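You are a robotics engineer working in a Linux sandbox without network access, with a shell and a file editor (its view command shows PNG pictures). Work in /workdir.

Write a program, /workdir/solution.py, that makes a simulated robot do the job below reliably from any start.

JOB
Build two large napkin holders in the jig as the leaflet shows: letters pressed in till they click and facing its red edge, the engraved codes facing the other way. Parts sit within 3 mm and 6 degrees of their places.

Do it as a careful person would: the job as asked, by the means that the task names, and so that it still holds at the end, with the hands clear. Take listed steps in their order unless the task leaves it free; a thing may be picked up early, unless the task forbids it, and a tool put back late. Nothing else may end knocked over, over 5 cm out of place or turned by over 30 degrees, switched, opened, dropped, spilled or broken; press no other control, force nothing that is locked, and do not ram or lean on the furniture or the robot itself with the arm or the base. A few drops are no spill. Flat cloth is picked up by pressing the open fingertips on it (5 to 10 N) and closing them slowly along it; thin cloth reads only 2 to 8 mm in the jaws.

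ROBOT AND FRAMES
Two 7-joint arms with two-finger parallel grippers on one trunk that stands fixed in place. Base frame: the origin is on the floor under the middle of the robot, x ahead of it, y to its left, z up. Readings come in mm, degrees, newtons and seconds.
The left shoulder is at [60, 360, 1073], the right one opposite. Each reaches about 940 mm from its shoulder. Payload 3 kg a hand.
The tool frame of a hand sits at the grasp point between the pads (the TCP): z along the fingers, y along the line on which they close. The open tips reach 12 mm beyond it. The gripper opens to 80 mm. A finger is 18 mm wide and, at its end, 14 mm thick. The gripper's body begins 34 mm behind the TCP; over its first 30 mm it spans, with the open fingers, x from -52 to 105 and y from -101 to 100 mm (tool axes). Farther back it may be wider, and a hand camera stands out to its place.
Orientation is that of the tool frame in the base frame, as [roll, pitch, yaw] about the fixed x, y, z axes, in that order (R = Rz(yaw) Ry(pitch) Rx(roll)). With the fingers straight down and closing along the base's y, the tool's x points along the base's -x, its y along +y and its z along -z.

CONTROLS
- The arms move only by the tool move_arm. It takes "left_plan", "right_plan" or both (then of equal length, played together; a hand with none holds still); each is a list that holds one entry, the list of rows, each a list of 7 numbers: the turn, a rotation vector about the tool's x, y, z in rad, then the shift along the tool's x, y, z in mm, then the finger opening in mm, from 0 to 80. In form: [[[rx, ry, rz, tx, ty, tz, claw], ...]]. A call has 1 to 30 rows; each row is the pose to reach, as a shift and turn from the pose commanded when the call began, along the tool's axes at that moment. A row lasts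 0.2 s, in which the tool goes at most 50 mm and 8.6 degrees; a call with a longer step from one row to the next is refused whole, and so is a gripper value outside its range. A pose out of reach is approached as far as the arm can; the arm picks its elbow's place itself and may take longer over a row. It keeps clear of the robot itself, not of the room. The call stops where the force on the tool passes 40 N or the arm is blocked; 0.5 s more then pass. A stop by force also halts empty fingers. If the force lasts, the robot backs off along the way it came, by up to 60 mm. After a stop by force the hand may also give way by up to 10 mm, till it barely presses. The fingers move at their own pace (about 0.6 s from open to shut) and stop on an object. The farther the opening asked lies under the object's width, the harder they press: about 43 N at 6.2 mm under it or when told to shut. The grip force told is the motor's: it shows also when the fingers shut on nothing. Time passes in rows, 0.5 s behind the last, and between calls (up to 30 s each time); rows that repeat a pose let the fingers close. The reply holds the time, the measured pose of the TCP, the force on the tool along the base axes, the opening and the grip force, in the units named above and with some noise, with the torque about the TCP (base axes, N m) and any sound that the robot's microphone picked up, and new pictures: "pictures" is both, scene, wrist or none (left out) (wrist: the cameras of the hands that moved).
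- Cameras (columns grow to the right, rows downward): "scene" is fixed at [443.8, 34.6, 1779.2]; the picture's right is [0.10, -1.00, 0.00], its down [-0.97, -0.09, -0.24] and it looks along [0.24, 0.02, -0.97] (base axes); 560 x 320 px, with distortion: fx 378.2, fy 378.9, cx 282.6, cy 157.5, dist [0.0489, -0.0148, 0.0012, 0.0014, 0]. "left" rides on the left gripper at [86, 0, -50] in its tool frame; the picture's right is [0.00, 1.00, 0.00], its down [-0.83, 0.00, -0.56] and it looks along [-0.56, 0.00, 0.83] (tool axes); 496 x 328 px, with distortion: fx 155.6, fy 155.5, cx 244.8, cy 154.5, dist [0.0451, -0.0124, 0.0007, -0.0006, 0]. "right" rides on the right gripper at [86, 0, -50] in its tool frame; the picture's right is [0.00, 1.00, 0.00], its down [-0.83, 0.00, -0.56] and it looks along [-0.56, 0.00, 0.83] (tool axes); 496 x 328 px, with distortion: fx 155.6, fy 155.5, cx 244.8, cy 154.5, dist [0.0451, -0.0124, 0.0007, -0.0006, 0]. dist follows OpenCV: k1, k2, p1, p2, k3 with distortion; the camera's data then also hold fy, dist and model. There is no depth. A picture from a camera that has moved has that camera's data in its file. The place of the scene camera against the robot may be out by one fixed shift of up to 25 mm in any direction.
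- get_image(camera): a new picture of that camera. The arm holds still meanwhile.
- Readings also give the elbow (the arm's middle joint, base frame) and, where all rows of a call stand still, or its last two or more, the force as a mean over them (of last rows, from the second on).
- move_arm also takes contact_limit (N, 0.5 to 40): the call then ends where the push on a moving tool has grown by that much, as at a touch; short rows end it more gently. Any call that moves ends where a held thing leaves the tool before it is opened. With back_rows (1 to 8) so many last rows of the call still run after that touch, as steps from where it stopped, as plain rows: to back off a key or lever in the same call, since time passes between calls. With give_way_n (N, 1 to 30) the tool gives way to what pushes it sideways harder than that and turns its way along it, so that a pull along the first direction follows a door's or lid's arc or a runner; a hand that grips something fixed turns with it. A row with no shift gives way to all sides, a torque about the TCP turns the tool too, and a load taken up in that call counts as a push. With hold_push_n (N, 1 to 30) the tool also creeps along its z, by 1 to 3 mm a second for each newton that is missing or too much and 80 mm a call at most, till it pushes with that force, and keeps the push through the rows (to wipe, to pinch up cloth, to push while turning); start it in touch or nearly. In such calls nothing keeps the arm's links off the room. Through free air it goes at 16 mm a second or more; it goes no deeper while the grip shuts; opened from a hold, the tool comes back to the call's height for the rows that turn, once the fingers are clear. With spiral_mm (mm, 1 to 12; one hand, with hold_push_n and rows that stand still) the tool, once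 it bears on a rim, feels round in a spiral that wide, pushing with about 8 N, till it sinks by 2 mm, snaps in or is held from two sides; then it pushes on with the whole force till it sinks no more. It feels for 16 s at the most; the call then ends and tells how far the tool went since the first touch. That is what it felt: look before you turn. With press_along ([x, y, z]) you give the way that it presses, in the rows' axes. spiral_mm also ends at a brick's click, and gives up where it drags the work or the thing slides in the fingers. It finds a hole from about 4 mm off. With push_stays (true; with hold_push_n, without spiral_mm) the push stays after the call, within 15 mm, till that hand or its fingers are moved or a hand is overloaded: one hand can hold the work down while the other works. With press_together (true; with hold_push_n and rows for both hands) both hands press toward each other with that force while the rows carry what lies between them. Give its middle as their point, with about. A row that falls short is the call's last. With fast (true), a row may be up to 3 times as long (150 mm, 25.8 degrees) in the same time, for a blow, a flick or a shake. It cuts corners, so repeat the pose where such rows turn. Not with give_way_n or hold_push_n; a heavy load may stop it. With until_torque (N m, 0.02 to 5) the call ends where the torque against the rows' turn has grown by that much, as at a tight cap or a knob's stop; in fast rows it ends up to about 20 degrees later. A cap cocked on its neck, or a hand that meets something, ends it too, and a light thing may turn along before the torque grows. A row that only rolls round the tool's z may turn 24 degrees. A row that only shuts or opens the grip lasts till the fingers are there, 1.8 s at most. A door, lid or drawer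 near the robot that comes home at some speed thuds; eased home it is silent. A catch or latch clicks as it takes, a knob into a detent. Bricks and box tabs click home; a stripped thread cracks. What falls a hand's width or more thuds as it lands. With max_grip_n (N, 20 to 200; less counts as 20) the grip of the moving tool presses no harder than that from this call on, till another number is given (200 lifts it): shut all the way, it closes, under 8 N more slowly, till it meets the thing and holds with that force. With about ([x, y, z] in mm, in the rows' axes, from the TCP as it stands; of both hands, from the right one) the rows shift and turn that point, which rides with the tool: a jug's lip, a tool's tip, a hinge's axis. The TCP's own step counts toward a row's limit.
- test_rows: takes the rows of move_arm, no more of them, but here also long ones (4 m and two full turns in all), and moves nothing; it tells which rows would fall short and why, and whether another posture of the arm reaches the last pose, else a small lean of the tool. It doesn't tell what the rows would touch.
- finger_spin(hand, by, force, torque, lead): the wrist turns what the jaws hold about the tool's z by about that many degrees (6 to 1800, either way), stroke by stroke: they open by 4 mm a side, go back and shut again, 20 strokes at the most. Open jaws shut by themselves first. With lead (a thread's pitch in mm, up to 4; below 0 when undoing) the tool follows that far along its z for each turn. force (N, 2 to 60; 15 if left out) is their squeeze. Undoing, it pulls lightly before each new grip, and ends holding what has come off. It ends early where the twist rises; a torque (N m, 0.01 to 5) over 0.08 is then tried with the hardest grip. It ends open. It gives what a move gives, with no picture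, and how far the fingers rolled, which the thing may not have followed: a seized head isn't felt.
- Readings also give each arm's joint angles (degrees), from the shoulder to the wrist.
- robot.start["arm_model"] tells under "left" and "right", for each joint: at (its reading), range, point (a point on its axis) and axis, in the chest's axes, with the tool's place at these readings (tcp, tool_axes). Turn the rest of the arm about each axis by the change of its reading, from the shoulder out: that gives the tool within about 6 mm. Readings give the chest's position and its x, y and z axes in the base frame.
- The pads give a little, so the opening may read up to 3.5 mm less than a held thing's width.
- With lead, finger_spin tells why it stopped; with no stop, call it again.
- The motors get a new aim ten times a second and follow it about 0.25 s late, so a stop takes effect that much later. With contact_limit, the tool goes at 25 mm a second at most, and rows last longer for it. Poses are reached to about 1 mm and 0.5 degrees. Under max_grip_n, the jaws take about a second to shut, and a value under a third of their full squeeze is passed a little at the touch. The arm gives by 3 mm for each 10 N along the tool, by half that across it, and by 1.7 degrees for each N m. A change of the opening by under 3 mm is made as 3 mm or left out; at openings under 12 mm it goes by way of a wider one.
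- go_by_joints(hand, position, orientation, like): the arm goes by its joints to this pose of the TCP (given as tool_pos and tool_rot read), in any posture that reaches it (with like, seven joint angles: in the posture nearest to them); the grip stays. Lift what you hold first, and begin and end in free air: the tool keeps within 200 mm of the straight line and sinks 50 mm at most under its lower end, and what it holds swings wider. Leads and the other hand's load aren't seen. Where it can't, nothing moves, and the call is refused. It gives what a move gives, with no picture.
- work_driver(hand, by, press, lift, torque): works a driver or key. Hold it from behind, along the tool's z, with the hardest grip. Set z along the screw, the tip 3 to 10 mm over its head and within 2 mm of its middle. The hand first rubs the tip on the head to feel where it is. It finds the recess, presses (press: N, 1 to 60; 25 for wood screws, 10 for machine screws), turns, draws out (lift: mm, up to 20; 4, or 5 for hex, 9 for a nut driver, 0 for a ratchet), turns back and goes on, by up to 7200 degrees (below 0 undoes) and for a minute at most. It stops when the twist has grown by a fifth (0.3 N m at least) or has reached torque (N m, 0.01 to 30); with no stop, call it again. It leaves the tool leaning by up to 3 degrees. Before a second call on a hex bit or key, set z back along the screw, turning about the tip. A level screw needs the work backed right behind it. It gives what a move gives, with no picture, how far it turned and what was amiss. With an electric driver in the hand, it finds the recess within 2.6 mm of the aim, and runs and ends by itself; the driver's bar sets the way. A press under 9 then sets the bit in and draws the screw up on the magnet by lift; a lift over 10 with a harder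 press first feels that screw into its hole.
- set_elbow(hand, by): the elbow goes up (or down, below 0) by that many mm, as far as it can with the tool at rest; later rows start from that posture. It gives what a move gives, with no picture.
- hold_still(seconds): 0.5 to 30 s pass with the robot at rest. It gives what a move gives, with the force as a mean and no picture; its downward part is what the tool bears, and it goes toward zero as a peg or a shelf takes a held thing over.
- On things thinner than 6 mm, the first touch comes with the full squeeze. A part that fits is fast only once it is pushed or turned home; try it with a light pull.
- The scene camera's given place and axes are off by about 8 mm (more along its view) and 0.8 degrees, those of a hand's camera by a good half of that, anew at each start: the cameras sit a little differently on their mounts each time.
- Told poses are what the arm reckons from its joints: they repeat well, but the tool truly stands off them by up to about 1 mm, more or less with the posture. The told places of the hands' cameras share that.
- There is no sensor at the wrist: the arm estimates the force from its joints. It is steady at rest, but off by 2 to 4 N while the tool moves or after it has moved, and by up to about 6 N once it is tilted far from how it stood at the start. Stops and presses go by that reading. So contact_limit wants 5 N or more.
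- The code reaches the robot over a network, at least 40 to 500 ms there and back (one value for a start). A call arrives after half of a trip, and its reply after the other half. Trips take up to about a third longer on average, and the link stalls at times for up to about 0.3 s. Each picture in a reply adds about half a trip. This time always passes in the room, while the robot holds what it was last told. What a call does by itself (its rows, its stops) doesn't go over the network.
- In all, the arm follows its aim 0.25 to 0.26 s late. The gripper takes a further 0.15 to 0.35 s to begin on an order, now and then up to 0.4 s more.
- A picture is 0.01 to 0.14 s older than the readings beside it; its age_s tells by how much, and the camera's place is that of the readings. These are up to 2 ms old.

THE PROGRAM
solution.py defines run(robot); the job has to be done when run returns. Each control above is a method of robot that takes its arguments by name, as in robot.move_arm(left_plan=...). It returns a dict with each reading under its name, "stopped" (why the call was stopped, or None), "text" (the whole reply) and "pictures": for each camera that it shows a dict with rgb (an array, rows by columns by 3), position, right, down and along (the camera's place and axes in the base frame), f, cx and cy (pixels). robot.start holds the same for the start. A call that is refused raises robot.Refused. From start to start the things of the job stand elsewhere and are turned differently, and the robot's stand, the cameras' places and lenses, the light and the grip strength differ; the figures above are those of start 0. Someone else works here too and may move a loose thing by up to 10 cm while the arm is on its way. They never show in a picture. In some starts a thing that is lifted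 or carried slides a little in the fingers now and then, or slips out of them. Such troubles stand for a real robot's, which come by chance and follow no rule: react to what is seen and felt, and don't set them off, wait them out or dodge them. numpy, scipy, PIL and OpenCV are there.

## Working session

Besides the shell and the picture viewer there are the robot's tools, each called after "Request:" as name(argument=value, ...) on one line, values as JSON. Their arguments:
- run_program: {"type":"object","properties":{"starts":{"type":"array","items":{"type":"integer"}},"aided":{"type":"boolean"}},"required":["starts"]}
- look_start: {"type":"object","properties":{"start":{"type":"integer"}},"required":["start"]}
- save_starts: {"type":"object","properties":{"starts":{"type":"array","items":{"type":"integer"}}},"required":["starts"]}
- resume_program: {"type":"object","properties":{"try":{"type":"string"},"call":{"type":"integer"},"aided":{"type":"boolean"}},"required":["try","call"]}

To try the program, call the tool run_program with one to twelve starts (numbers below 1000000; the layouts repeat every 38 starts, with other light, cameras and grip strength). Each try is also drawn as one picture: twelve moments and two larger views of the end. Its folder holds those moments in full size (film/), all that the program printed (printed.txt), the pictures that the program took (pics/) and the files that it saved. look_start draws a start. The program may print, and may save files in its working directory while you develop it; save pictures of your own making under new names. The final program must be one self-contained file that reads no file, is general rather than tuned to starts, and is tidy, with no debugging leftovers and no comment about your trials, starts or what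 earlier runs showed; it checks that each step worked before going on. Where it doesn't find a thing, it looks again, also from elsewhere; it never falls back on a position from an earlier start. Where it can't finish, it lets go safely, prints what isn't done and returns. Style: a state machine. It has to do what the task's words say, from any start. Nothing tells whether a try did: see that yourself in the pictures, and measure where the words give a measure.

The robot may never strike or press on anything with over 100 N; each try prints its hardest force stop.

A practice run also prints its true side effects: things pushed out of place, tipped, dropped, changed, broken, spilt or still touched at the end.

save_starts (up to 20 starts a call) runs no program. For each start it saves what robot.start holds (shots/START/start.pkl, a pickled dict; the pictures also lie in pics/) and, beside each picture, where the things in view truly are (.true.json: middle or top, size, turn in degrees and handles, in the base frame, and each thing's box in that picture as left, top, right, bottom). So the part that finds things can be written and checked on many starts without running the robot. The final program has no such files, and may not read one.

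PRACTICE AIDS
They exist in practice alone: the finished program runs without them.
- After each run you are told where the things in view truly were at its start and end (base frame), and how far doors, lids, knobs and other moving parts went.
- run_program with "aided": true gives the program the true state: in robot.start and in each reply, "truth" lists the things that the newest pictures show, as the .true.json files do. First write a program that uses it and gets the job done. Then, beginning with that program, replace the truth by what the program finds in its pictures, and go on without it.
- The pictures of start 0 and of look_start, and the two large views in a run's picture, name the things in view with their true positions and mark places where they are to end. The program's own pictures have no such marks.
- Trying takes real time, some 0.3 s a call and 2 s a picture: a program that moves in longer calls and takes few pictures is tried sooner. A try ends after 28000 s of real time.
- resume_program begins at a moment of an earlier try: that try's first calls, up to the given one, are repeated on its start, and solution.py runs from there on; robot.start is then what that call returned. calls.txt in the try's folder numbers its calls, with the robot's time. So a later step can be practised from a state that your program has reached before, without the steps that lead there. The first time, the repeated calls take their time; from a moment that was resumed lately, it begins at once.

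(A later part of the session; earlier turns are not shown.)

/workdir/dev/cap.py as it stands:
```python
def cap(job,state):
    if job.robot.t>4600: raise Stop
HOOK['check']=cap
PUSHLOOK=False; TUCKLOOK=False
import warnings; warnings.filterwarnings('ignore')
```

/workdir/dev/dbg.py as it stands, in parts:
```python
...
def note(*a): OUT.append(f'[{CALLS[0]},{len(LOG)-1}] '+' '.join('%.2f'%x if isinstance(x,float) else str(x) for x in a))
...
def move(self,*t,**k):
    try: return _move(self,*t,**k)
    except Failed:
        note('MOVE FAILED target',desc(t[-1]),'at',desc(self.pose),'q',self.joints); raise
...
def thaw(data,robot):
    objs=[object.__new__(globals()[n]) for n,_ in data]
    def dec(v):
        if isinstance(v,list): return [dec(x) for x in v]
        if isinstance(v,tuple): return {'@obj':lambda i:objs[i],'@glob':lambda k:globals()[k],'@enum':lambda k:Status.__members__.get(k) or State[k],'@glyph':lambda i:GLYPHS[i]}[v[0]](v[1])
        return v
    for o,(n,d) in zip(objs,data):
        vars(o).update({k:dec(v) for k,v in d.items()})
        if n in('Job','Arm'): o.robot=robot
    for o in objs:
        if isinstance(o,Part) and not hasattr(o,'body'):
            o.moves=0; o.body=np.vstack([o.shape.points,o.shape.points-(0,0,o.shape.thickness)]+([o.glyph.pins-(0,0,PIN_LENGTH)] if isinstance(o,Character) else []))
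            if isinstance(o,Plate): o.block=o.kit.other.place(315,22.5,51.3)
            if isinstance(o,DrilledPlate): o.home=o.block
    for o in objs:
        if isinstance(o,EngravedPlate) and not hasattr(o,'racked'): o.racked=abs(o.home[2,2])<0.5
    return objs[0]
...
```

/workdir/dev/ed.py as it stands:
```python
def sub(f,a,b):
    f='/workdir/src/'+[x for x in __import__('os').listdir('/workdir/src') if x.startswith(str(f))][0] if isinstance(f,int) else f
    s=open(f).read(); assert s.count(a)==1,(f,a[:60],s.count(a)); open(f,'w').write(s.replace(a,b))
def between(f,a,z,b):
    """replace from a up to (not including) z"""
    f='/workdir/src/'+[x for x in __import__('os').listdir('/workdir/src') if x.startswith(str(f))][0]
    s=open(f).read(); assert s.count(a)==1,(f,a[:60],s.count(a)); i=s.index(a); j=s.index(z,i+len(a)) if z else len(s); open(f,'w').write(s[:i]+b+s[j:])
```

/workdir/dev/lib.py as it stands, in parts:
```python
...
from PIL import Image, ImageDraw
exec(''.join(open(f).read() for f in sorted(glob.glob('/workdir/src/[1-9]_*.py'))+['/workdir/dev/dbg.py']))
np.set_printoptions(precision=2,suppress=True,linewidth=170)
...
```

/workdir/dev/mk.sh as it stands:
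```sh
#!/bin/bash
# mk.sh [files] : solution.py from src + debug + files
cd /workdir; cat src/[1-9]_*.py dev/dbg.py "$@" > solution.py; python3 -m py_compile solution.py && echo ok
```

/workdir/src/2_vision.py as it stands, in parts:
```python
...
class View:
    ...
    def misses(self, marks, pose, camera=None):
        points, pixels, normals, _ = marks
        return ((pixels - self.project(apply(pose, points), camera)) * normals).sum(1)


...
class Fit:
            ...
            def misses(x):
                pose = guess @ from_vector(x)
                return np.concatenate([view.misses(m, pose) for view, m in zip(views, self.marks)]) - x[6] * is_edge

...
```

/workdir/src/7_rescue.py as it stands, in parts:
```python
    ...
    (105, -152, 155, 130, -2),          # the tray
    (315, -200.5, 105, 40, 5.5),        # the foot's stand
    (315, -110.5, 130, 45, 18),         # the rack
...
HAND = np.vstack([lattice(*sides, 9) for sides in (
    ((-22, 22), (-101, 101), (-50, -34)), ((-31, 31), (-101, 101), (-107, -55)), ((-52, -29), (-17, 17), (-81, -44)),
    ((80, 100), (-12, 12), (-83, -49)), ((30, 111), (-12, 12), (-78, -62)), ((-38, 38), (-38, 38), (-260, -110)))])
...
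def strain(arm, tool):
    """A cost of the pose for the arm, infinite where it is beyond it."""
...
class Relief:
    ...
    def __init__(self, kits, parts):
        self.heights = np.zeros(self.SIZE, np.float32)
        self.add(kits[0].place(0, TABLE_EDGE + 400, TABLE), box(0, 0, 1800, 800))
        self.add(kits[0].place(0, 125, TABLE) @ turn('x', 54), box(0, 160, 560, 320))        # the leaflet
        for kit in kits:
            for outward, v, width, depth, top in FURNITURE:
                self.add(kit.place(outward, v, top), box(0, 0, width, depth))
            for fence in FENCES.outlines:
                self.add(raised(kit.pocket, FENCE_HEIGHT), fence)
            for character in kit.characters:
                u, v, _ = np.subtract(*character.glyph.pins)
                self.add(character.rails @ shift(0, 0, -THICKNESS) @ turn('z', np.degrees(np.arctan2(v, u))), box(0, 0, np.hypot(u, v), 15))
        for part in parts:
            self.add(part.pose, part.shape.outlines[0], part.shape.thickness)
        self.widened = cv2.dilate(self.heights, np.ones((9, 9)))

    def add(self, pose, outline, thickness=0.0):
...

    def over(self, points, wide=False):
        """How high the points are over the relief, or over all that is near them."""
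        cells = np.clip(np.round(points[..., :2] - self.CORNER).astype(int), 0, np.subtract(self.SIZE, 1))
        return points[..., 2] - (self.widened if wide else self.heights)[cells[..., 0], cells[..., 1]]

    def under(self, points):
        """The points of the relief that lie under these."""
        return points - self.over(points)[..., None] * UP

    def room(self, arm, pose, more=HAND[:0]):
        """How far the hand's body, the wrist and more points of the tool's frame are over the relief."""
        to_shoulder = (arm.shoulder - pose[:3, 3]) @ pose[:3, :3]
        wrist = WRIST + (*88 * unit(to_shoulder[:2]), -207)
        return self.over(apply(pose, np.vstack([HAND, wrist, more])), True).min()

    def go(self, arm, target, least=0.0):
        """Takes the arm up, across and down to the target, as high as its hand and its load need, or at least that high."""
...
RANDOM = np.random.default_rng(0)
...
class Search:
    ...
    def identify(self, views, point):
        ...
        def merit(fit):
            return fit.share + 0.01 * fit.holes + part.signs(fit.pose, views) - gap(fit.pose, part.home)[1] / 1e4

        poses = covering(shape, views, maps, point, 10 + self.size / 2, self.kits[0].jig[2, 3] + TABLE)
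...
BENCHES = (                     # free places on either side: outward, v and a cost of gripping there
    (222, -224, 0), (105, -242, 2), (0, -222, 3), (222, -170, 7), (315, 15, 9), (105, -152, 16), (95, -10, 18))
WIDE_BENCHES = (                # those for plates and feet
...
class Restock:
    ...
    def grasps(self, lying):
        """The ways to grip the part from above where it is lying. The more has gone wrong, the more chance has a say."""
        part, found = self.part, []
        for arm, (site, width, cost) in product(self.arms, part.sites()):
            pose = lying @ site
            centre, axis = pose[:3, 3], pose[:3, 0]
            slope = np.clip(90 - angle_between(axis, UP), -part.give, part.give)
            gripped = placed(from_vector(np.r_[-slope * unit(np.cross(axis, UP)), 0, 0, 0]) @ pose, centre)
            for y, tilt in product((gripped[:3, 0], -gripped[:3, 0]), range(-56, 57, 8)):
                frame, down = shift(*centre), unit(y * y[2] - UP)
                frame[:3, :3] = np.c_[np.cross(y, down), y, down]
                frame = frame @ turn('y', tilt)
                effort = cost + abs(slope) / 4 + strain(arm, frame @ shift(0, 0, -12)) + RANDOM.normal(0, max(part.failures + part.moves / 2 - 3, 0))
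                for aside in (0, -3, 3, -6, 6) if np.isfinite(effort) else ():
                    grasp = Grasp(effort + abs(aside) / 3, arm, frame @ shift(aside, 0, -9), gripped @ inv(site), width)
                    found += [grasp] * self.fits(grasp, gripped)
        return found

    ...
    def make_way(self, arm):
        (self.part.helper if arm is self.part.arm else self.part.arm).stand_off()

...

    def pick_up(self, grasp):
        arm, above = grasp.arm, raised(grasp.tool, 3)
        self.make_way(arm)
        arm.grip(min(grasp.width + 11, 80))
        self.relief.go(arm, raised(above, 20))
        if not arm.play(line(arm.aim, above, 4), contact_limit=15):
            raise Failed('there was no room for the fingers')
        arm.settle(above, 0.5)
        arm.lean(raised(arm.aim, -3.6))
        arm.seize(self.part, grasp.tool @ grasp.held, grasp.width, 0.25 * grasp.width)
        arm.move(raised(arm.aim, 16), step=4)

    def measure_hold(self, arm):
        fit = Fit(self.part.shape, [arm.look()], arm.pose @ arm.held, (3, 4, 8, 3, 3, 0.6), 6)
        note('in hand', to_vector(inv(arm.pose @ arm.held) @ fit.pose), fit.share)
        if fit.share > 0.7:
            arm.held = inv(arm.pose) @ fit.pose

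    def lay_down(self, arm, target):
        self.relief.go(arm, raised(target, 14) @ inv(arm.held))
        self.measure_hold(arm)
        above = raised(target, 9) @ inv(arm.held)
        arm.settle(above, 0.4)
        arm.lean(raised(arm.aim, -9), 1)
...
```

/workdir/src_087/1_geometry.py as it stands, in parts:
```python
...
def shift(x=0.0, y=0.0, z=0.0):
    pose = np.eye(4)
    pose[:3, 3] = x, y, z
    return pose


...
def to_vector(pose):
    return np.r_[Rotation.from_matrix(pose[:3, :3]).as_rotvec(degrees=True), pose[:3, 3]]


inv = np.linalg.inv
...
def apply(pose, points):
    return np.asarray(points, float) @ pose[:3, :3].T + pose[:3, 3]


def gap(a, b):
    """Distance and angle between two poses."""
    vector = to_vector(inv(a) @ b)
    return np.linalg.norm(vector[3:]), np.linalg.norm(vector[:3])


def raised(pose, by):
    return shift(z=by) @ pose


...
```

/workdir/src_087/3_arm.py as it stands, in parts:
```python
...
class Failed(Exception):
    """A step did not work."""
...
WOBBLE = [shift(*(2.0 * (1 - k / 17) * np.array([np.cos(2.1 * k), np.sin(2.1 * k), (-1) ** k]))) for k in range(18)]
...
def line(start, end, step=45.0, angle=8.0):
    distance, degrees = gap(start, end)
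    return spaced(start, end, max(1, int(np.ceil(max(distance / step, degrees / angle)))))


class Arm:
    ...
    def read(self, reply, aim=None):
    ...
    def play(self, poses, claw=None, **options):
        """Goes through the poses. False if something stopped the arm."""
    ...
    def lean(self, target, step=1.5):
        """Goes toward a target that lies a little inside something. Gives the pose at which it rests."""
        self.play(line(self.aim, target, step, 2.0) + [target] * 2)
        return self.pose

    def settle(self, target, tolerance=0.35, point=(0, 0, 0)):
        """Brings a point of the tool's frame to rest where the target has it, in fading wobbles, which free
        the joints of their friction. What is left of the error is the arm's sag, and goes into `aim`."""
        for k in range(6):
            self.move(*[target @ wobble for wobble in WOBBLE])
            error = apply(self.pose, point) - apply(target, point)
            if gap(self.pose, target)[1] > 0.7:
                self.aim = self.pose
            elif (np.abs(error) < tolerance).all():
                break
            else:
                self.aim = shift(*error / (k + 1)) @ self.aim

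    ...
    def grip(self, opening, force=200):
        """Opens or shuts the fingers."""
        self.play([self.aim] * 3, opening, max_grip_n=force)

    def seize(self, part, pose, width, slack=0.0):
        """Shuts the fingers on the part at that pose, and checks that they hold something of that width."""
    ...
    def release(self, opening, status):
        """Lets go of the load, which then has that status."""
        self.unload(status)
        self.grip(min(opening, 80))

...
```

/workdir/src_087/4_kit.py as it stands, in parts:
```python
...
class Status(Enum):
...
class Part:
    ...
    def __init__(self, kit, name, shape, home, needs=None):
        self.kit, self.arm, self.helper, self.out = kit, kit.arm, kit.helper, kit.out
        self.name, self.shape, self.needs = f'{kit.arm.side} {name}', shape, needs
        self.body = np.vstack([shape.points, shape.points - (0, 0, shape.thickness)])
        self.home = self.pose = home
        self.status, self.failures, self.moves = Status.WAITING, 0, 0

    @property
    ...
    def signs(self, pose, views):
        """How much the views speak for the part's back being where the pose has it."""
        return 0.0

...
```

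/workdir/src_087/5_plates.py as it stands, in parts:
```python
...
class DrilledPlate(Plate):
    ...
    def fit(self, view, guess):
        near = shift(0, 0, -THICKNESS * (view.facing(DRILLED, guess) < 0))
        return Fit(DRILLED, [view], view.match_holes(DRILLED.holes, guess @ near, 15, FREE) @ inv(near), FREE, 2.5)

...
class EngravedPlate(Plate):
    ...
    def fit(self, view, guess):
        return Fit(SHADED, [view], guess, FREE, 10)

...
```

```bash
cd /workdir; cat > /tmp/e1.py <<'E'
exec(open('/workdir/dev/ed.py').read())
sub(7,"(315, -200.5, 105, 40, 5.5),","(315, -200.5, 116, 40, 5.5),")
sub(7,"""        self.widened = cv2.dilate(self.heights, np.ones((9, 9)))
""","""        self.highest, self.lowest = cv2.dilate(self.heights, np.ones((9, 9))), cv2.erode(self.heights, np.ones((17, 17)))
""")
between(7,"    def over(self, points, wide=False):","    def under(self","""    def over(self, points, heights=None):
        \"\"\"How high the points are over the relief, or over the `highest` or the `lowest` that is near them.\"\"\"
        cells = np.clip(np.round(points[..., :2] - self.CORNER).astype(int), 0, np.subtract(self.SIZE, 1))
        return points[..., 2] - (self.heights if heights is None else heights)[cells[..., 0], cells[..., 1]]

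""")
sub(7,"np.vstack([HAND, wrist, more])), True).min()","np.vstack([HAND, wrist, more])), self.highest).min()")
sub(7,"""            return fit.share + 0.01 * fit.holes + part.signs(fit.pose, views) - gap(fit.pose, part.home)[1] / 1e4
""","""            sunk = max(-1.5 - self.relief.over(apply(fit.pose, part.body), self.relief.lowest).min(), 0)
            return fit.share + 0.01 * fit.holes + part.signs(fit.pose, views) - 0.03 * sunk - gap(fit.pose, part.home)[1] / 1e4
""")
sub(7,"""                effort = cost + abs(slope) / 4 + strain(arm, frame @ shift(0, 0, -12)) + RANDOM.normal(0, max(part.failures + part.moves / 2 - 3, 0))
""","""                effort = cost + abs(slope) / 4 + strain(arm, frame @ shift(0, 0, -12)) + RANDOM.normal(0, max(part.failures + part.moves / 2 - 3, 0))
                effort += 10 * sum(gap(miss, frame)[0] < 20 and abs(miss[:3, 1] @ y) > 0.92 for miss in part.misses)
""")
between(7,"    def pick_up(self, grasp):","    def measure_hold(self, arm):","""    def pick_up(self, grasp):
        \"\"\"Grips the part and lifts it. The grasp counts as missed till then.\"\"\"
        arm, part, above = grasp.arm, self.part, raised(grasp.tool, 3)
        part.misses.append(grasp.tool)
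        self.make_way(arm)
        arm.grip(min(grasp.width + 11, 80))
        self.relief.go(arm, raised(above, 20))
        arm.settle(raised(above, 12), 0.5)
        if not arm.play(line(arm.aim, above, 4), contact_limit=15):
            raise Failed('there was no room for the fingers')
        arm.wobble(above)
        note('above', to_vector(inv(above) @ arm.pose))
        if (arm.lean(raised(above, -3.6)) - grasp.tool)[2, 3] > 3.5:
            raise Failed('the fingers did not get down beside it')
        note('beside', (arm.pose - grasp.tool)[:3, 3], arm.force)
        arm.seize(part, grasp.tool @ grasp.held, grasp.width, 0.25 * grasp.width)
        arm.move(raised(arm.aim, 1))
        if not arm.play(line(arm.aim, raised(arm.aim, 15), 4), contact_limit=20):
            arm.release(arm.opening + 11, Status.LOST)
            raise Failed('it did not come free')
        part.misses.pop()

""")
sub(4,"        self.status, self.failures, self.moves = Status.WAITING, 0, 0\n","        self.status, self.failures, self.moves, self.misses = Status.WAITING, 0, 0, []\n")
between(3,"    def settle(self, target","            error = apply(self.pose, point)","""    def wobble(self, target):
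        \"\"\"Goes to the target in fading wobbles, which free the joints of their friction.\"\"\"
        self.move(*[target @ offset for offset in WOBBLE])

    def settle(self, target, tolerance=0.35, point=(0, 0, 0)):
        \"\"\"Brings a point of the tool's frame to rest where the target has it.
        The error that is left after a wobble is the arm's sag, and goes into `aim`.\"\"\"
        for k in range(6):
            self.wobble(target)
""")
sub('/workdir/dev/dbg.py',"    for o in objs:\n        if isinstance(o,EngravedPlate)","    for o in objs:\n        if isinstance(o,Part) and not hasattr(o,'misses'): o.misses=[]\n        if isinstance(o,EngravedPlate)")
E
python3 /tmp/e1.py; grep -n "widened\|wide=\|, True)" src/*.py; OMP_NUM_THREADS=1 timeout 560 python3 dev/b2.py p1
```

```text
src/6_chars.py:39:    Glyph('5', DIGIT_5, (157, -197.5), (-0.73, -20.9), (6, 7), (-0.5, 12.6, 1.9, -24), 18.8, (1.5, 3.5), True),
src/6_chars.py:40:    Glyph('last 8', DIGIT_8, (53, -197.5), (21.9, -20.84), (8, 9), (0, 7.7, 3.3, -28), 19.25, (1, 3), True),
src/7_rescue.py:407:                moves += self.placing(grasp, target, cost, True)
28 079_start1 left_last_8 16 BAD e26.0 dt15 s0.27 n3
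55 079_start20 right_N++++++ 63 BAD e9.1 dt-4 s0.08 n2
103 085_start36 right_N+ 0 BAD e3.7 dt0 s1.08 n3
123 of 126 time 2.1 share 1.05
```

```bash
cd /workdir; cat > /tmp/e2.py <<'E'
exec(open('/workdir/dev/ed.py').read())
sub(7,"        arm.move(raised(arm.aim, 1))\n        if not arm.play(line(arm.aim, raised(arm.aim, 15), 4)","        if not arm.play(line(arm.aim, raised(arm.aim, 16), 4)")
sub(7,"    (222, -224, 0), (105, -242, 2), (0, -222, 3), (222, -170, 7)","    (219, -224, 0), (105, -242, 2), (0, -222, 3), (219, -170, 7)")
E
python3 /tmp/e2.py; python3 dev/final.py /tmp/clean.py; dev/mk.sh dev/cap.py; rm -rf src_088; cp -r src src_088
```

```text
unused arg in signs {'views', 'pose'}
unused arg in entries {'grasp'}
once: finish
once: recover
once: restock
once: survey
once: inspect
undefined: set() lines 2374 longest 161
ok
```

Request:
run_program(starts=[77,79,80,81,84,86,87,88,89,94,95,96], aided=true)

```text
start 77: the program ran to its end; ended at 1944 s after 1085 calls; force stops 0; side effects: none; picture: runs/088_start77/film.png
truly, at the start (base frame, mm): large slotted foot middle [555.0, 320.0, 758.0], turned -90.0 degrees; large engraved plate middle [645.0, 320.0, 804.0], turned -90.0 degrees; large drilled plate middle [778.0, 320.0, 797.0], turned -90.0 degrees; large slotted foot middle [555.0, -310.0, 758.0], turned -90.0 degrees; large engraved plate middle [645.0, -310.0, 804.0], turned -90.0 degrees; large drilled plate middle [777.0, -310.0, 797.0], turned -90.0 degrees; large letter k middle [626.0, 146.0, 755.0], turned -90.0 degrees; large letter n middle [626.0, 74.0, 755.0], turned -90.0 degrees; large digit eight middle [558.0, 110.0, 755.0], turned -90.0 degrees; large digit five middle [558.0, 162.0, 755.0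], turned -90.0 degrees; large digit eight middle [558.0, 58.0, 755.0], turned -90.0 degrees; large letter k middle [626.0, -136.0, 755.0], turned -90.0 degrees; large letter n middle [626.0, -64.0, 755.0], turned -90.0 degrees; large digit eight middle [558.0, -48.0, 755.0], turned -90.0 degrees; large digit five middle [558.0, -152.0, 755.0], turned -90.0 degrees; large digit eight middle [558.0, -100.0, 755.0], turned -90.0 degrees
truly, at the end (base frame, mm): large slotted foot middle [755.0, 100.0, 753.0], turned -90.0 degrees; large engraved plate middle [777.0, 100.0, 806.0], turned 89.0 degrees; large drilled plate middle [733.0, -90.0, 805.0], turned -89.0 degrees; large slotted foot middle [755.0, -90.0, 753.0], turned -90.0 degrees; large engraved plate middle [777.0, -89.0, 806.0], turned 90.0 degrees; large drilled plate middle [733.0, 101.0, 805.0], turned -91.0 degrees; large letter k middle [730.0, 121.0, 830.0], turned -91.0 degrees; large letter n middle [729.0, 82.0, 830.0], turned -91.0 degrees; large digit eight middle [730.0, 124.0, 785.0], turned -91.0 degrees; large digit five middle [729.0, 101.0, 785.0], turned -91.0 degrees; large digit eight middle [729.0, 79.0, 785.0], turned -91.0 degrees; large letter k middle [729.0, -70.0, 830.0], turned -89.0 degrees; large letter n middle [730.0, -109.0, 830.0], turned -89.0 degrees; large digit eight middle [730.0, -112.0, 785.0], turned -89.0 degrees; large digit five middle [729.0, -89.0, 785.0], turned -89.0 degrees; large digit eight middle [729.0, -67.0, 785.0], turned -89.0 degrees
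Both napkin holders are built.

start 79: the program ran to its end; ended at 3302 s after 1854 calls; force stops 0; side effects: none; picture: runs/088_start79/film.png
truly, at the start (base frame, mm): large slotted foot middle [605.0, 370.0, 758.0], turned -90.0 degrees; large engraved plate middle [695.0, 370.0, 804.0], turned -90.0 degrees; large drilled plate middle [828.0, 370.0, 797.0], turned -90.0 degrees; large slotted foot middle [605.0, -260.0, 758.0], turned -90.0 degrees; large engraved plate middle [695.0, -260.0, 804.0], turned -90.0 degrees; large drilled plate middle [827.0, -260.0, 797.0], turned -90.0 degrees; large letter k middle [676.0, 196.0, 755.0], turned -90.0 degrees; large letter n middle [676.0, 124.0, 755.0], turned -90.0 degrees; large digit eight middle [608.0, 160.0, 755.0], turned -90.0 degrees; large digit five middle [608.0, 212.0, 755.0], turned -90.0 degrees; large digit eight middle [608.0, 108.0, 755.0], turned -90.0 degrees; large letter k middle [676.0, -86.0, 755.0], turned -90.0 degrees; large letter n middle [676.0, -14.0, 755.0], turned -90.0 degrees; large digit eight middle [608.0, 2.0, 755.0], turned -90.0 degrees; large digit five middle [608.0, -102.0, 755.0], turned -90.0 degrees; large digit eight middle [608.0, -50.0, 755.0], turned -90.0 degrees
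truly, at the end (base frame, mm): large slotted foot middle [805.0, 150.0, 753.0], turned -90.0 degrees; large engraved plate middle [827.0, 150.0, 806.0], turned 89.0 degrees; large drilled plate middle [783.0, -41.0, 805.0], turned -89.0 degrees; large slotted foot middle [805.0, -41.0, 753.0], turned -90.0 degrees; large engraved plate middle [827.0, -40.0, 806.0], turned 91.0 degrees; large drilled plate middle [783.0, 151.0, 805.0], turned -91.0 degrees; large letter k middle [780.0, 171.0, 830.0], turned -91.0 degrees; large letter n middle [779.0, 132.0, 830.0], turned -91.0 degrees; large digit eight middle [780.0, 174.0, 785.0], turned -91.0 degrees; large digit eight middle [779.0, 129.0, 785.0], turned -91.0 degrees; large letter k middle [779.0, -20.0, 830.0], turned -89.0 degrees; large letter n middle [780.0, -60.0, 830.0], turned -89.0 degrees; large digit eight middle [780.0, -63.0, 785.0], turned -89.0 degrees; large digit five middle [779.0, -40.0, 785.0], turned -89.0 degrees; large digit eight middle [779.0, -18.0, 785.0], turned -89.0 degrees
Both napkin holders are built.

start 80: the program ran to its end; ended at 2401 s after 1145 calls; force stops 0; side effects: none; picture: runs/088_start80/film.png
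truly, at the start (base frame, mm): large slotted foot middle [655.0, 320.0, 758.0], turned -90.0 degrees; large engraved plate middle [745.0, 320.0, 804.0], turned -90.0 degrees; large drilled plate middle [878.0, 320.0, 797.0], turned -90.0 degrees; large slotted foot middle [655.0, -310.0, 758.0], turned -90.0 degrees; large engraved plate middle [745.0, -310.0, 804.0], turned -90.0 degrees; large drilled plate middle [877.0, -310.0, 797.0], turned -90.0 degrees; large letter k middle [726.0, 146.0, 755.0], turned -90.0 degrees; large letter n middle [726.0, 74.0, 755.0], turned -90.0 degrees; large digit eight middle [658.0, 110.0, 755.0], turned -90.0 degrees; large digit five middle [658.0, 162.0, 755.0], turned -90.0 degrees; large digit eight middle [658.0, 58.0, 755.0], turned -90.0 degrees; large letter k middle [726.0, -136.0, 755.0], turned -90.0 degrees; large letter n middle [726.0, -64.0, 755.0], turned -90.0 degrees; large digit eight middle [658.0, -48.0, 755.0], turned -90.0 degrees; large digit five middle [658.0, -152.0, 755.0], turned -90.0 degrees; large digit eight middle [658.0, -100.0, 755.0], turned -90.0 degrees
truly, at the end (base frame, mm): large slotted foot middle [855.0, 100.0, 753.0], turned -90.0 degrees; large engraved plate middle [877.0, 100.0, 806.0], turned 90.0 degrees; large drilled plate middle [832.0, -90.0, 805.0], turned -90.0 degrees; large slotted foot middle [855.0, -90.0, 753.0], turned -90.0 degrees; large engraved plate middle [877.0, -89.0, 806.0], turned 90.0 degrees; large drilled plate middle [833.0, 100.0, 805.0], turned -90.0 degrees; large letter k middle [830.0, 121.0, 830.0], turned -90.0 degrees; large letter n middle [829.0, 81.0, 830.0], turned -90.0 degrees; large digit eight middle [830.0, 124.0, 785.0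], turned -90.0 degrees; large digit five middle [829.0, 101.0, 785.0], turned -90.0 degrees; large digit eight middle [829.0, 79.0, 785.0], turned -90.0 degrees; large letter k middle [829.0, -69.0, 830.0], turned -90.0 degrees; large letter n middle [829.0, -109.0, 830.0], turned -90.0 degrees; large digit eight middle [829.0, -112.0, 785.0], turned -90.0 degrees; large digit five middle [829.0, -89.0, 785.0], turned -90.0 degrees; large digit eight middle [829.0, -67.0, 785.0], turned -90.0 degrees
Both napkin holders are built.

start 81: the program ran to its end; ended at 2258 s after 1197 calls; force stops 0; side effects: none; picture: runs/088_start81/film.png
truly, at the start (base frame, mm): large slotted foot middle [505.0, 420.0, 758.0], turned -90.0 degrees; large engraved plate middle [595.0, 420.0, 804.0], turned -90.0 degrees; large drilled plate middle [728.0, 420.0, 797.0], turned -90.0 degrees; large slotted foot middle [505.0, -210.0, 758.0], turned -90.0 degrees; large engraved plate middle [595.0, -210.0, 804.0], turned -90.0 degrees; large drilled plate middle [727.0, -210.0, 797.0], turned -90.0 degrees; large letter k middle [576.0, 246.0, 755.0], turned -90.0 degrees; large letter n middle [576.0, 174.0, 755.0], turned -90.0 degrees; large digit eight middle [508.0, 210.0, 755.0], turned -90.0 degrees; large digit five middle [508.0, 262.0, 755.0], turned -90.0 degrees; large digit eight middle [508.0, 158.0, 755.0], turned -90.0 degrees; large letter k middle [576.0, -36.0, 755.0], turned -90.0 degrees; large letter n middle [576.0, 36.0, 755.0], turned -90.0 degrees; large digit eight middle [508.0, 52.0, 755.0], turned -90.0 degrees; large digit five middle [508.0, -52.0, 755.0], turned -90.0 degrees; large digit eight middle [508.0,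 0.0, 755.0], turned -90.0 degrees
truly, at the end (base frame, mm): large slotted foot middle [705.0, 200.0, 753.0], turned -90.0 degrees; large engraved plate middle [727.0, 199.0, 806.0], turned 89.0 degrees; large drilled plate middle [683.0, 9.0, 805.0], turned -90.0 degrees; large slotted foot middle [705.0, 9.0, 753.0], turned -90.0 degrees; large engraved plate middle [727.0, 9.0, 806.0], turned 90.0 degrees; large drilled plate middle [683.0, 200.0, 805.0], turned -91.0 degrees; large letter k middle [680.0, 221.0, 830.0], turned -91.0 degrees; large letter n middle [679.0, 181.0, 830.0], turned -91.0 degrees; large digit eight middle [680.0, 223.0, 785.0], turned -91.0 degrees; large digit five middle [679.0, 201.0, 785.0], turned -91.0 degrees; large digit eight middle [679.0, 178.0, 785.0], turned -91.0 degrees; large letter k middle [679.0, 30.0, 830.0], turned -90.0 degrees; large letter n middle [680.0, -10.0, 830.0], turned -90.0 degrees; large digit eight middle [680.0, -13.0, 785.0], turned -90.0 degrees; large digit five middle [680.0, 10.0, 785.0], turned -90.0 degrees; large digit eight middle [679.0, 32.0, 785.0], turned -90.0 degrees
Both napkin holders are built.

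start 84: the program ran to its end; ended at 2754 s after 1465 calls; force stops 1, the hardest at 40 N; side effects: none; picture: runs/088_start84/film.png
truly, at the start (base frame, mm): large slotted foot middle [605.0, 320.0, 758.0], turned -90.0 degrees; large engraved plate middle [695.0, 320.0, 804.0], turned -90.0 degrees; large drilled plate middle [828.0, 320.0, 797.0], turned -90.0 degrees; large slotted foot middle [605.0, -310.0, 758.0], turned -90.0 degrees; large engraved plate middle [695.0, -310.0, 804.0], turned -90.0 degrees; large drilled plate middle [828.0, -310.0, 797.0], turned -90.0 degrees; large letter k middle [676.0, 146.0, 755.0], turned -90.0 degrees; large letter n middle [676.0, 74.0, 755.0], turned -90.0 degrees; large digit eight middle [608.0, 110.0, 755.0], turned -90.0 degrees; large digit five middle [608.0, 162.0, 755.0], turned -90.0 degrees; large digit eight middle [608.0, 58.0, 755.0], turned -90.0 degrees; large letter k middle [676.0, -136.0, 755.0], turned -90.0 degrees; large letter n middle [676.0, -64.0, 755.0], turned -90.0 degrees; large digit eight middle [608.0, -48.0, 755.0], turned -90.0 degrees; large digit five middle [608.0, -152.0, 755.0], turned -90.0 degrees; large digit eight middle [608.0, -100.0, 755.0], turned -90.0 degrees
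truly, at the end (base frame, mm): large slotted foot middle [805.0, 100.0, 753.0], turned -90.0 degrees; large engraved plate middle [827.0, 100.0, 806.0], turned 89.0 degrees; large drilled plate middle [783.0, -90.0, 805.0], turned -89.0 degrees; large slotted foot middle [805.0, -90.0, 753.0], turned -90.0 degrees; large engraved plate middle [827.0, -89.0, 806.0], turned 91.0 degrees; large drilled plate middle [783.0, 101.0, 805.0], turned -91.0 degrees; large letter k middle [780.0, 121.0, 830.0], turned -91.0 degrees; large letter n middle [779.0, 82.0, 830.0], turned -91.0 degrees; large digit eight middle [780.0, 124.0, 785.0], turned -91.0 degrees; large digit five middle [779.0, 102.0, 785.0], turned -91.0 degrees; large digit eight middle [779.0, 79.0, 785.0], turned -91.0 degrees; large letter k middle [779.0, -69.0, 830.0], turned -89.0 degrees; large letter n middle [780.0, -109.0, 830.0], turned -89.0 degrees; large digit eight middle [780.0, -112.0, 785.0], turned -89.0 degrees; large digit five middle [779.0, -89.0, 785.0], turned -89.0 degrees; large digit eight middle [779.0, -67.0, 785.0], turned -89.0 degrees
Both napkin holders are built.

start 86: the program ran to its end; ended at 2215 s after 1091 calls; force stops 0; side effects: none; picture: runs/088_start86/film.png
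truly, at the start (base frame, mm): large slotted foot middle [605.0, 270.0, 758.0], turned -90.0 degrees; large engraved plate middle [695.0, 270.0, 804.0], turned -90.0 degrees; large drilled plate middle [828.0, 270.0, 797.0], turned -90.0 degrees; large slotted foot middle [605.0, -360.0, 758.0], turned -90.0 degrees; large engraved plate middle [695.0, -360.0, 804.0], turned -90.0 degrees; large drilled plate middle [827.0, -360.0, 797.0], turned -90.0 degrees; large letter k middle [676.0, 96.0, 755.0], turned -90.0 degrees; large letter n middle [676.0, 24.0, 755.0], turned -90.0 degrees; large digit eight middle [608.0, 60.0, 755.0], turned -90.0 degrees; large digit five middle [608.0, 112.0, 755.0], turned -90.0 degrees; large digit eight middle [608.0, 8.0, 755.0], turned -90.0 degrees; large letter k middle [676.0, -186.0, 755.0], turned -90.0 degrees; large letter n middle [676.0, -114.0, 755.0], turned -90.0 degrees; large digit eight middle [608.0, -98.0, 755.0], turned -90.0 degrees; large digit five middle [608.0, -202.0, 755.0], turned -90.0 degrees; large digit eight middle [608.0, -150.0, 755.0], turned -90.0 degrees
truly, at the end (base frame, mm): large slotted foot middle [805.0, 50.0, 753.0], turned -90.0 degrees; large engraved plate middle [827.0, 50.0, 806.0], turned 90.0 degrees; large drilled plate middle [783.0, -141.0, 805.0], turned -89.0 degrees; large slotted foot middle [805.0, -141.0, 753.0], turned -90.0 degrees; large engraved plate middle [827.0, -140.0, 806.0], turned 90.0 degrees; large drilled plate middle [783.0, 51.0, 805.0], turned -91.0 degrees; large letter k middle [780.0, 71.0, 830.0], turned -91.0 degrees; large letter n middle [779.0, 32.0, 830.0], turned -91.0 degrees; large letter k middle [779.0, -120.0, 830.0],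 turned -89.0 degrees; large letter n middle [780.0, -160.0, 830.0], turned -89.0 degrees
Both napkin holders are built.

start 87: the program ran to its end; ended at 3686 s after 1995 calls; force stops 0; side effects: none; picture: runs/088_start87/film.png
truly, at the start (base frame, mm): large slotted foot middle [605.0, 220.0, 758.0], turned -90.0 degrees; large engraved plate middle [695.0, 220.0, 804.0], turned -90.0 degrees; large drilled plate middle [828.0, 220.0, 797.0], turned -90.0 degrees; large slotted foot middle [605.0, -410.0, 758.0], turned -90.0 degrees; large engraved plate middle [695.0, -410.0, 804.0], turned -90.0 degrees; large drilled plate middle [827.0, -410.0, 797.0], turned -90.0 degrees; large letter k middle [676.0, 46.0, 755.0], turned -90.0 degrees; large letter n middle [676.0, -26.0, 755.0], turned -90.0 degrees; large digit eight middle [608.0, 10.0, 755.0], turned -90.0 degrees; large digit five middle [608.0, 62.0, 755.0], turned -90.0 degrees; large digit eight middle [608.0, -42.0, 755.0], turned -90.0 degrees; large letter k middle [676.0, -236.0, 755.0], turned -90.0 degrees; large letter n middle [676.0, -164.0, 755.0], turned -90.0 degrees; large digit eight middle [608.0, -148.0, 755.0], turned -90.0 degrees; large digit five middle [608.0, -252.0, 755.0], turned -90.0 degrees; large digit eight middle [608.0, -200.0, 755.0], turned -90.0 degrees
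truly, at the end (base frame, mm): large slotted foot middle [805.0, 0.0, 753.0], turned -90.0 degrees; large engraved plate middle [827.0, 0.0, 806.0], turned 89.0 degrees; large drilled plate middle [783.0, -190.0, 805.0], turned -89.0 degrees; large slotted foot middle [805.0, -190.0, 753.0], turned -90.0 degrees; large engraved plate middle [827.0, -190.0, 806.0], turned 91.0 degrees; large drilled plate middle [783.0, 0.0, 805.0], turned -91.0 degrees; large letter k middle [780.0, 21.0, 830.0], turned -91.0 degrees; large letter n middle [779.0, -19.0, 830.0], turned -91.0 degrees; large letter k middle [779.0, -170.0, 830.0], turned -89.0 degrees; large letter n middle [780.0, -210.0, 830.0], turned -89.0 degrees; large digit eight middle [780.0, -212.0, 785.0], turned -89.0 degrees; large digit five middle [779.0, -190.0, 785.0], turned -89.0 degrees; large digit eight middle [779.0, -167.0, 785.0], turned -89.0 degrees
Both napkin holders are built.

start 88: the program ran to its end; ended at 4632 s after 2558 calls; force stops 0; side effects: none; picture: runs/088_start88/film.png
truly, at the start (base frame, mm): large slotted foot middle [605.0, 420.0, 758.0], turned -90.0 degrees; large engraved plate middle [695.0, 420.0, 804.0], turned -90.0 degrees; large drilled plate middle [828.0, 420.0, 797.0], turned -90.0 degrees; large slotted foot middle [605.0, -210.0, 758.0], turned -90.0 degrees; large engraved plate middle [695.0, -210.0, 804.0], turned -90.0 degrees; large drilled plate middle [828.0, -210.0, 797.0], turned -90.0 degrees; large letter k middle [676.0, 246.0, 755.0], turned -90.0 degrees; large letter n middle [676.0, 174.0, 755.0], turned -90.0 degrees; large digit eight middle [608.0, 210.0, 755.0], turned -90.0 degrees; large digit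 five middle [608.0, 262.0, 755.0], turned -90.0 degrees; large digit eight middle [608.0, 158.0, 755.0], turned -90.0 degrees; large letter k middle [676.0, -36.0, 755.0], turned -90.0 degrees; large letter n middle [676.0, 36.0, 755.0], turned -90.0 degrees; large digit eight middle [608.0, 52.0, 755.0], turned -90.0 degrees; large digit five middle [608.0, -52.0, 755.0], turned -90.0 degrees; large digit eight middle [608.0, 0.0, 755.0], turned -90.0 degrees
truly, at the end (base frame, mm): large slotted foot middle [805.0, 200.0, 753.0], turned -90.0 degrees; large engraved plate middle [695.0, 420.0, 804.0], turned -90.0 degrees; large drilled plate middle [780.0, 10.0, 806.0], turned -89.0 degrees; large slotted foot middle [805.0, 10.0, 753.0], turned -90.0 degrees; large engraved plate middle [695.0, -210.0, 804.0], turned -90.0 degrees; large drilled plate middle [783.0, 201.0, 805.0], turned -91.0 degrees; large letter n middle [779.0, 182.0, 830.0], turned -91.0 degrees; large digit eight middle [779.0, 179.0, 785.0], turned -91.0 degrees; large letter k middle [776.0, 30.0, 830.0], turned -89.0 degrees; large letter n middle [776.0, -10.0, 830.0], turned -89.0 degrees; large digit eight middle [725.0, -140.0, 750.0], turned -74.0 degrees; napkin holder leaflet middle [1056.0, 130.0, 873.0], turned -84.0 degrees
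stopped

start 89: the program ran to its end; ended at 2685 s after 1542 calls; force stops 0; side effects: none; picture: runs/088_start89/film.png
truly, at the start (base frame, mm): large slotted foot middle [605.0, 220.0, 758.0], turned -90.0 degrees; large engraved plate middle [695.0, 220.0, 804.0], turned -90.0 degrees; large drilled plate middle [828.0, 220.0, 797.0], turned -90.0 degrees; large slotted foot middle [605.0, -410.0, 758.0], turned -90.0 degrees; large engraved plate middle [695.0, -410.0, 804.0], turned -90.0 degrees; large drilled plate middle [827.0, -410.0, 797.0], turned -90.0 degrees; large letter k middle [676.0, 46.0, 755.0], turned -90.0 degrees; large letter n middle [676.0, -26.0, 755.0], turned -90.0 degrees; large digit eight middle [608.0, 10.0, 755.0], turned -90.0 degrees; large digit five middle [608.0, 62.0, 755.0], turned -90.0 degrees; large digit eight middle [608.0, -42.0, 755.0], turned -90.0 degrees; large letter k middle [676.0, -236.0, 755.0], turned -90.0 degrees; large letter n middle [676.0, -164.0, 755.0], turned -90.0 degrees; large digit eight middle [608.0, -148.0, 755.0], turned -90.0 degrees; large digit five middle [608.0, -252.0, 755.0], turned -90.0 degrees; large digit eight middle [608.0, -200.0, 755.0], turned -90.0 degrees
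truly, at the end (base frame, mm): large slotted foot middle [805.0, 0.0, 753.0], turned -90.0 degrees; large engraved plate middle [827.0, -1.0, 806.0], turned 89.0 degrees; large drilled plate middle [783.0, -190.0, 805.0], turned -90.0 degrees; large slotted foot middle [805.0, -190.0, 753.0], turned -90.0 degrees; large engraved plate middle [827.0, -190.0, 806.0], turned 90.0 degrees; large drilled plate middle [783.0, 0.0, 805.0], turned -91.0 degrees; large letter k middle [780.0, 21.0, 830.0], turned -91.0 degrees; large letter n middle [779.0, -19.0, 830.0], turned -91.0 degrees; large letter k middle [779.0, -170.0, 830.0], turned -90.0 degrees; large letter n middle [780.0, -209.0, 830.0], turned -90.0 degrees; large digit eight middle [780.0, -212.0, 785.0], turned -90.0 degrees; large digit five middle [780.0, -190.0, 785.0], turned -90.0 degrees; large digit eight middle [779.0, -167.0, 785.0], turned -90.0 degrees
Both napkin holders are built.

start 94: the program ran to its end; ended at 1921 s after 1091 calls; force stops 0; side effects: none; picture: runs/088_start94/film.png
truly, at the start (base frame, mm): large slotted foot middle [605.0, 270.0, 758.0], turned -90.0 degrees; large engraved plate middle [695.0, 270.0, 804.0], turned -90.0 degrees; large drilled plate middle [828.0, 270.0, 797.0], turned -90.0 degrees; large slotted foot middle [605.0, -360.0, 758.0], turned -90.0 degrees; large engraved plate middle [695.0, -360.0, 804.0], turned -90.0 degrees; large drilled plate middle [827.0, -360.0, 797.0], turned -90.0 degrees; large letter k middle [676.0, 96.0, 755.0], turned -90.0 degrees; large letter n middle [676.0, 24.0, 755.0], turned -90.0 degrees; large digit eight middle [608.0, 60.0, 755.0], turned -90.0 degrees; large digit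 five middle [608.0, 112.0, 755.0], turned -90.0 degrees; large digit eight middle [608.0, 8.0, 755.0], turned -90.0 degrees; large letter k middle [676.0, -186.0, 755.0], turned -90.0 degrees; large letter n middle [676.0, -114.0, 755.0], turned -90.0 degrees; large digit eight middle [608.0, -98.0, 755.0], turned -90.0 degrees; large digit five middle [608.0, -202.0, 755.0], turned -90.0 degrees; large digit eight middle [608.0, -150.0, 755.0], turned -90.0 degrees
truly, at the end (base frame, mm): large slotted foot middle [805.0, 50.0, 753.0], turned -90.0 degrees; large engraved plate middle [827.0, 50.0, 806.0], turned 90.0 degrees; large drilled plate middle [783.0, -141.0, 805.0], turned -89.0 degrees; large slotted foot middle [805.0, -140.0, 753.0], turned -90.0 degrees; large engraved plate middle [827.0, -140.0, 806.0], turned 91.0 degrees; large drilled plate middle [783.0, 50.0, 805.0], turned -91.0 degrees; large letter k middle [780.0, 71.0, 830.0], turned -91.0 degrees; large letter n middle [779.0, 31.0, 830.0], turned -91.0 degrees; large letter k middle [779.0, -120.0, 830.0], turned -89.0 degrees; large letter n middle [779.0, -160.0, 830.0], turned -89.0 degrees; large digit eight middle [780.0, -163.0, 785.0], turned -89.0 degrees; large digit five middle [779.0, -140.0, 785.0], turned -89.0 degrees; large digit eight middle [779.0, -118.0, 785.0], turned -89.0 degrees
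Both napkin holders are built.

start 95: the program ran to its end; ended at 1945 s after 1077 calls; force stops 0; side effects: none; picture: runs/088_start95/film.png
truly, at the start (base frame, mm): large slotted foot middle [505.0, 270.0, 758.0], turned -90.0 degrees; large engraved plate middle [595.0, 270.0, 804.0], turned -90.0 degrees; large drilled plate middle [728.0, 270.0, 797.0], turned -90.0 degrees; large slotted foot middle [505.0, -360.0, 758.0], turned -90.0 degrees; large engraved plate middle [595.0, -360.0, 804.0], turned -90.0 degrees; large drilled plate middle [727.0, -360.0, 797.0], turned -90.0 degrees; large letter k middle [576.0, 96.0, 755.0], turned -90.0 degrees; large letter n middle [576.0, 24.0, 755.0], turned -90.0 degrees; large digit eight middle [508.0, 60.0, 755.0], turned -90.0 degrees; large digit five middle [508.0, 112.0, 755.0], turned -90.0 degrees; large digit eight middle [508.0, 8.0, 755.0], turned -90.0 degrees; large letter k middle [576.0, -186.0, 755.0], turned -90.0 degrees; large letter n middle [576.0, -114.0, 755.0], turned -90.0 degrees; large digit eight middle [508.0, -98.0, 755.0], turned -90.0 degrees; large digit five middle [508.0, -202.0, 755.0], turned -90.0 degrees; large digit eight middle [508.0, -150.0, 755.0], turned -90.0 degrees
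truly, at the end (base frame, mm): large slotted foot middle [705.0, 50.0, 753.0], turned -90.0 degrees; large engraved plate middle [727.0, 50.0, 806.0], turned 90.0 degrees; large drilled plate middle [683.0, -141.0, 805.0], turned -90.0 degrees; large slotted foot middle [705.0, -140.0, 753.0], turned -90.0 degrees; large engraved plate middle [727.0, -140.0, 806.0], turned 90.0 degrees; large drilled plate middle [683.0, 51.0, 805.0], turned -90.0 degrees; large letter k middle [680.0, 71.0, 830.0], turned -90.0 degrees; large letter n middle [680.0, 32.0, 830.0], turned -90.0 degrees; large digit eight middle [680.0, 74.0, 785.0], turned -90.0 degrees; large digit five middle [680.0, 52.0, 785.0], turned -90.0 degrees; large digit eight middle [680.0, 29.0, 785.0], turned -90.0 degrees; large letter k middle [679.0, -120.0, 830.0], turned -90.0 degrees; large letter n middle [680.0, -160.0, 830.0], turned -90.0 degrees; large digit eight middle [680.0, -163.0, 785.0], turned -90.0 degrees; large digit five middle [679.0, -140.0, 785.0], turned -90.0 degrees; large digit eight middle [679.0, -118.0, 785.0], turned -90.0 degrees
Both napkin holders are built.

start 96: the program ran to its end; ended at 1976 s after 1093 calls; force stops 0; side effects: none; picture: runs/088_start96/film.png
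truly, at the start (base frame, mm): large slotted foot middle [605.0, 270.0, 758.0], turned -90.0 degrees; large engraved plate middle [695.0, 270.0, 804.0], turned -90.0 degrees; large drilled plate middle [828.0, 270.0, 797.0], turned -90.0 degrees; large slotted foot middle [605.0, -360.0, 758.0], turned -90.0 degrees; large engraved plate middle [695.0, -360.0, 804.0], turned -90.0 degrees; large drilled plate middle [828.0, -360.0, 797.0], turned -90.0 degrees; large letter k middle [676.0, 96.0, 755.0], turned -90.0 degrees; large letter n middle [676.0, 24.0, 755.0], turned -90.0 degrees; large digit eight middle [608.0, 60.0, 755.0], turned -90.0 degrees; large digit five middle [608.0, 112.0, 755.0], turned -90.0 degrees; large digit eight middle [608.0, 8.0, 755.0], turned -90.0 degrees; large letter k middle [676.0, -186.0, 755.0], turned -90.0 degrees; large letter n middle [676.0, -114.0, 755.0], turned -90.0 degrees; large digit eight middle [608.0, -98.0, 755.0], turned -90.0 degrees; large digit five middle [608.0, -202.0, 755.0], turned -90.0 degrees; large digit eight middle [608.0, -150.0, 755.0], turned -90.0 degrees
truly, at the end (base frame, mm): large slotted foot middle [805.0, 50.0, 753.0], turned -90.0 degrees; large engraved plate middle [827.0, 50.0, 806.0], turned 90.0 degrees; large drilled plate middle [783.0, -140.0, 805.0], turned -89.0 degrees; large slotted foot middle [805.0, -140.0, 753.0], turned -90.0 degrees; large engraved plate middle [827.0, -139.0, 806.0], turned 90.0 degrees; large drilled plate middle [783.0, 51.0, 805.0], turned -91.0 degrees; large letter k middle [780.0, 71.0, 830.0], turned -91.0 degrees; large letter n middle [779.0, 32.0, 830.0], turned -91.0 degrees; large digit eight middle [780.0, 74.0, 785.0],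 turned -91.0 degrees; large digit five middle [779.0, 52.0, 785.0], turned -91.0 degrees; large digit eight middle [779.0, 29.0, 785.0], turned -91.0 degrees; large letter k middle [779.0, -119.0, 830.0], turned -89.0 degrees; large letter n middle [779.0, -159.0, 830.0], turned -89.0 degrees; large digit eight middle [779.0, -162.0, 785.0], turned -89.0 degrees; large digit five middle [779.0, -139.0, 785.0], turned -89.0 degrees; large digit eight middle [779.0, -117.0, 785.0], turned -89.0 degrees
Both napkin holders are built.
```

```bash
cd /workdir; python3 dev/sum1.py 088 | grep -v "^  [a-z_0-9KN]*: |[0-9]*(0.0,0.2)[^|<!]*$" | cut -c1-330
```

```text
## /088_start77 
  end 1937 s Both napkin holders are built.
## /088_start79 
  SURVEY: off !reach:joint 6 at its end (1 is  off <4 SURV the left arm did not get to its pose>
  right_foot: d d d d
  left_last_8: !lost <84 INST slip left hand>
  S:left_last_8: l X.00 M91l53(-208,-224,3) L-0.0 / X.17 M95l12(-53,-198,12) L4.5 / X.05
  right_first_8: |122(0.0,0.2) P27- |123(0.0,-1.0) P27- <124 INST it has slid in the fingers> !lost <124 RECO slip right hand>
  S:right_first_8: l X.17 M131r123(219,-224,-5) L-0.1 / X.16 u u u u u u u u u u u M135l116(219,-224,-6) L0.0 / X.14 M139l105(219,-213,2) L0.1 / X.07 M143r30(228,-224,3) L0.5 / X.20 M147r4(105,-198,12) L0.2 / X.18
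  right_5: |161(0.0,0.2) 7N 10.0 |163(0.0,-1.0) 5N 8.8 !lost <165 INST slip right hand>
  S:right_5: l X.17 M172l17(157,-198,12) !lost <172 REST the left hand did not get hold of it> / X.12 M175l25(157,-198,12) L0.8 / X.18
  end 3296 s Both napkin holders are built.
## /088_start80 
  end 2393 s Both napkin holders are built.
## /088_start81 
  left_foot: !lost <44 INST slip left hand>
  right_engraved_plate: i i i i i i i i i <135 INST its tabs did not find their slots> i i i i i i i i i i i i i i i i i i i i
  end 2251 s Both napkin holders are built.
## /088_start84 
  left_foot: d d d d d d
  left_5: |75(0.0,0.2) 7N 8.9 |77(0.0,-1.0) 4N 8.0 2N 7.3 4N 7.2 P24- P26- P28- <80 INST it did not click>
  S:left_5: l X.92 X.84 M90l47(219,-210,8) L-0.0 / X.12 M94r118(219,-222,-8) L-0.5 / X.13 M98l93(219,-210,7) L0.3 / X.09 M102l4(-157,-197,13) !40 N L3.0 / X.02
  end 2747 s Both napkin holders are built.
## /088_start86 
  end 2208 s Both napkin holders are built.
## /088_start87 
  left_first_8: |70(0.0,0.2) P28- <71 INST it has slid in the fingers> L0.2
  left_last_8: !lost <89 INST slip left hand>
  S:left_last_8: l X.68 X.70 NUDGE / X.09 M102r137(-219,-224,-7) L0.1 / X.05 M106l114(221,-212,3) L-0.2 / X.02 M110r35(212,-223,3) L-0.2 / X.11 M114l10(-53,-198,12) L1.8 / X.16
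  left_last_8: !lost <120 INST slip left hand>
  S:left_last_8: l X.09 M127l113(221,-211,3) L0.2 / X.99 M131r27(228,-223,3) L0.4 / X.08 M135r9(-53,-198,12) L2.0 / X.17
  right_first_8: |162(0.0,0.2) P29- <163 INST it has slid in the fingers> L0.1
  right_N: !lost <191 INST slip right hand>
  end 3680 s Both napkin holders are built.
## /088_start88 
  right_foot: !lost <47 TAKE slip right hand>
  S:right_foot: l X.00 M54r15E d
  left_first_8: !lost <77 INST slip left hand>
  S:left_first_8: l X.12 M84l125(-219,-224,-5) !lost <84 REST slip left hand> / l X.19 M91r80(-105,-230,7) L0.0 / X.15 M95l1(-105,-198,12) L0.4 / X.18
  left_N: !lost <124 INST slip left hand>
  right_last_8: !lost <155 INST slip right hand>
  S:right_last_8: l X.00 l X.26 X.19 l X.00 l X.00 l X.69 X.49 l X.11 l X.21 X.39 l X <208 SEAR it was not found> / l X.00 l X.19 X.11 l X.28 X.25 l X.05 l X.00 l X.00 l X.21 X.25 l X <261 SEAR it was not found> / l X.00 l X.31 X.13 l X.00 l X.29 X.26 l X.00 l X.00 l X.29 X.07 l X <314 SEAR it was not found> / l X.00 l X.26 X.00
  right_N: |375(0.0,0.2) 4N 9.9 |377(0.0,-1.0) 6N 10.7 |379(0.0,1.4) 3N 7.7 5N 7.6 P16c
  end 4632 s stopped
## /088_start89 
  left_drilled_plate: !lost <51 TAKE slip right hand>
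  left_5: |83(0.0,0.2) 6N 8.6 |85(0.0,-1.0) 7N 9.3 |87(0.0,1.4) 3N 7.7 7N 7.3 P14c
  right_first_8: !lost <113 INST slip right hand>
  S:right_first_8: l X.16 X.18 l X.36 X.84 M129r35(228,-224,4) L0.9 / X.15 M133r3(105,-198,12) L2.2 / X.17
  right_N: <166 INST it has slid in the fingers> L-0.2
  end 2678 s Both napkin holders are built.
## /088_start94 
  end 1915 s Both napkin holders are built.
## /088_start95 
  end 1939 s Both napkin holders are built.
## /088_start96 
  left_5: |75(0.0,0.2) 5N 8.5 |77(0.0,-1.0) 4N 6.2 P14c
  end 1969 s Both napkin holders are built.
```

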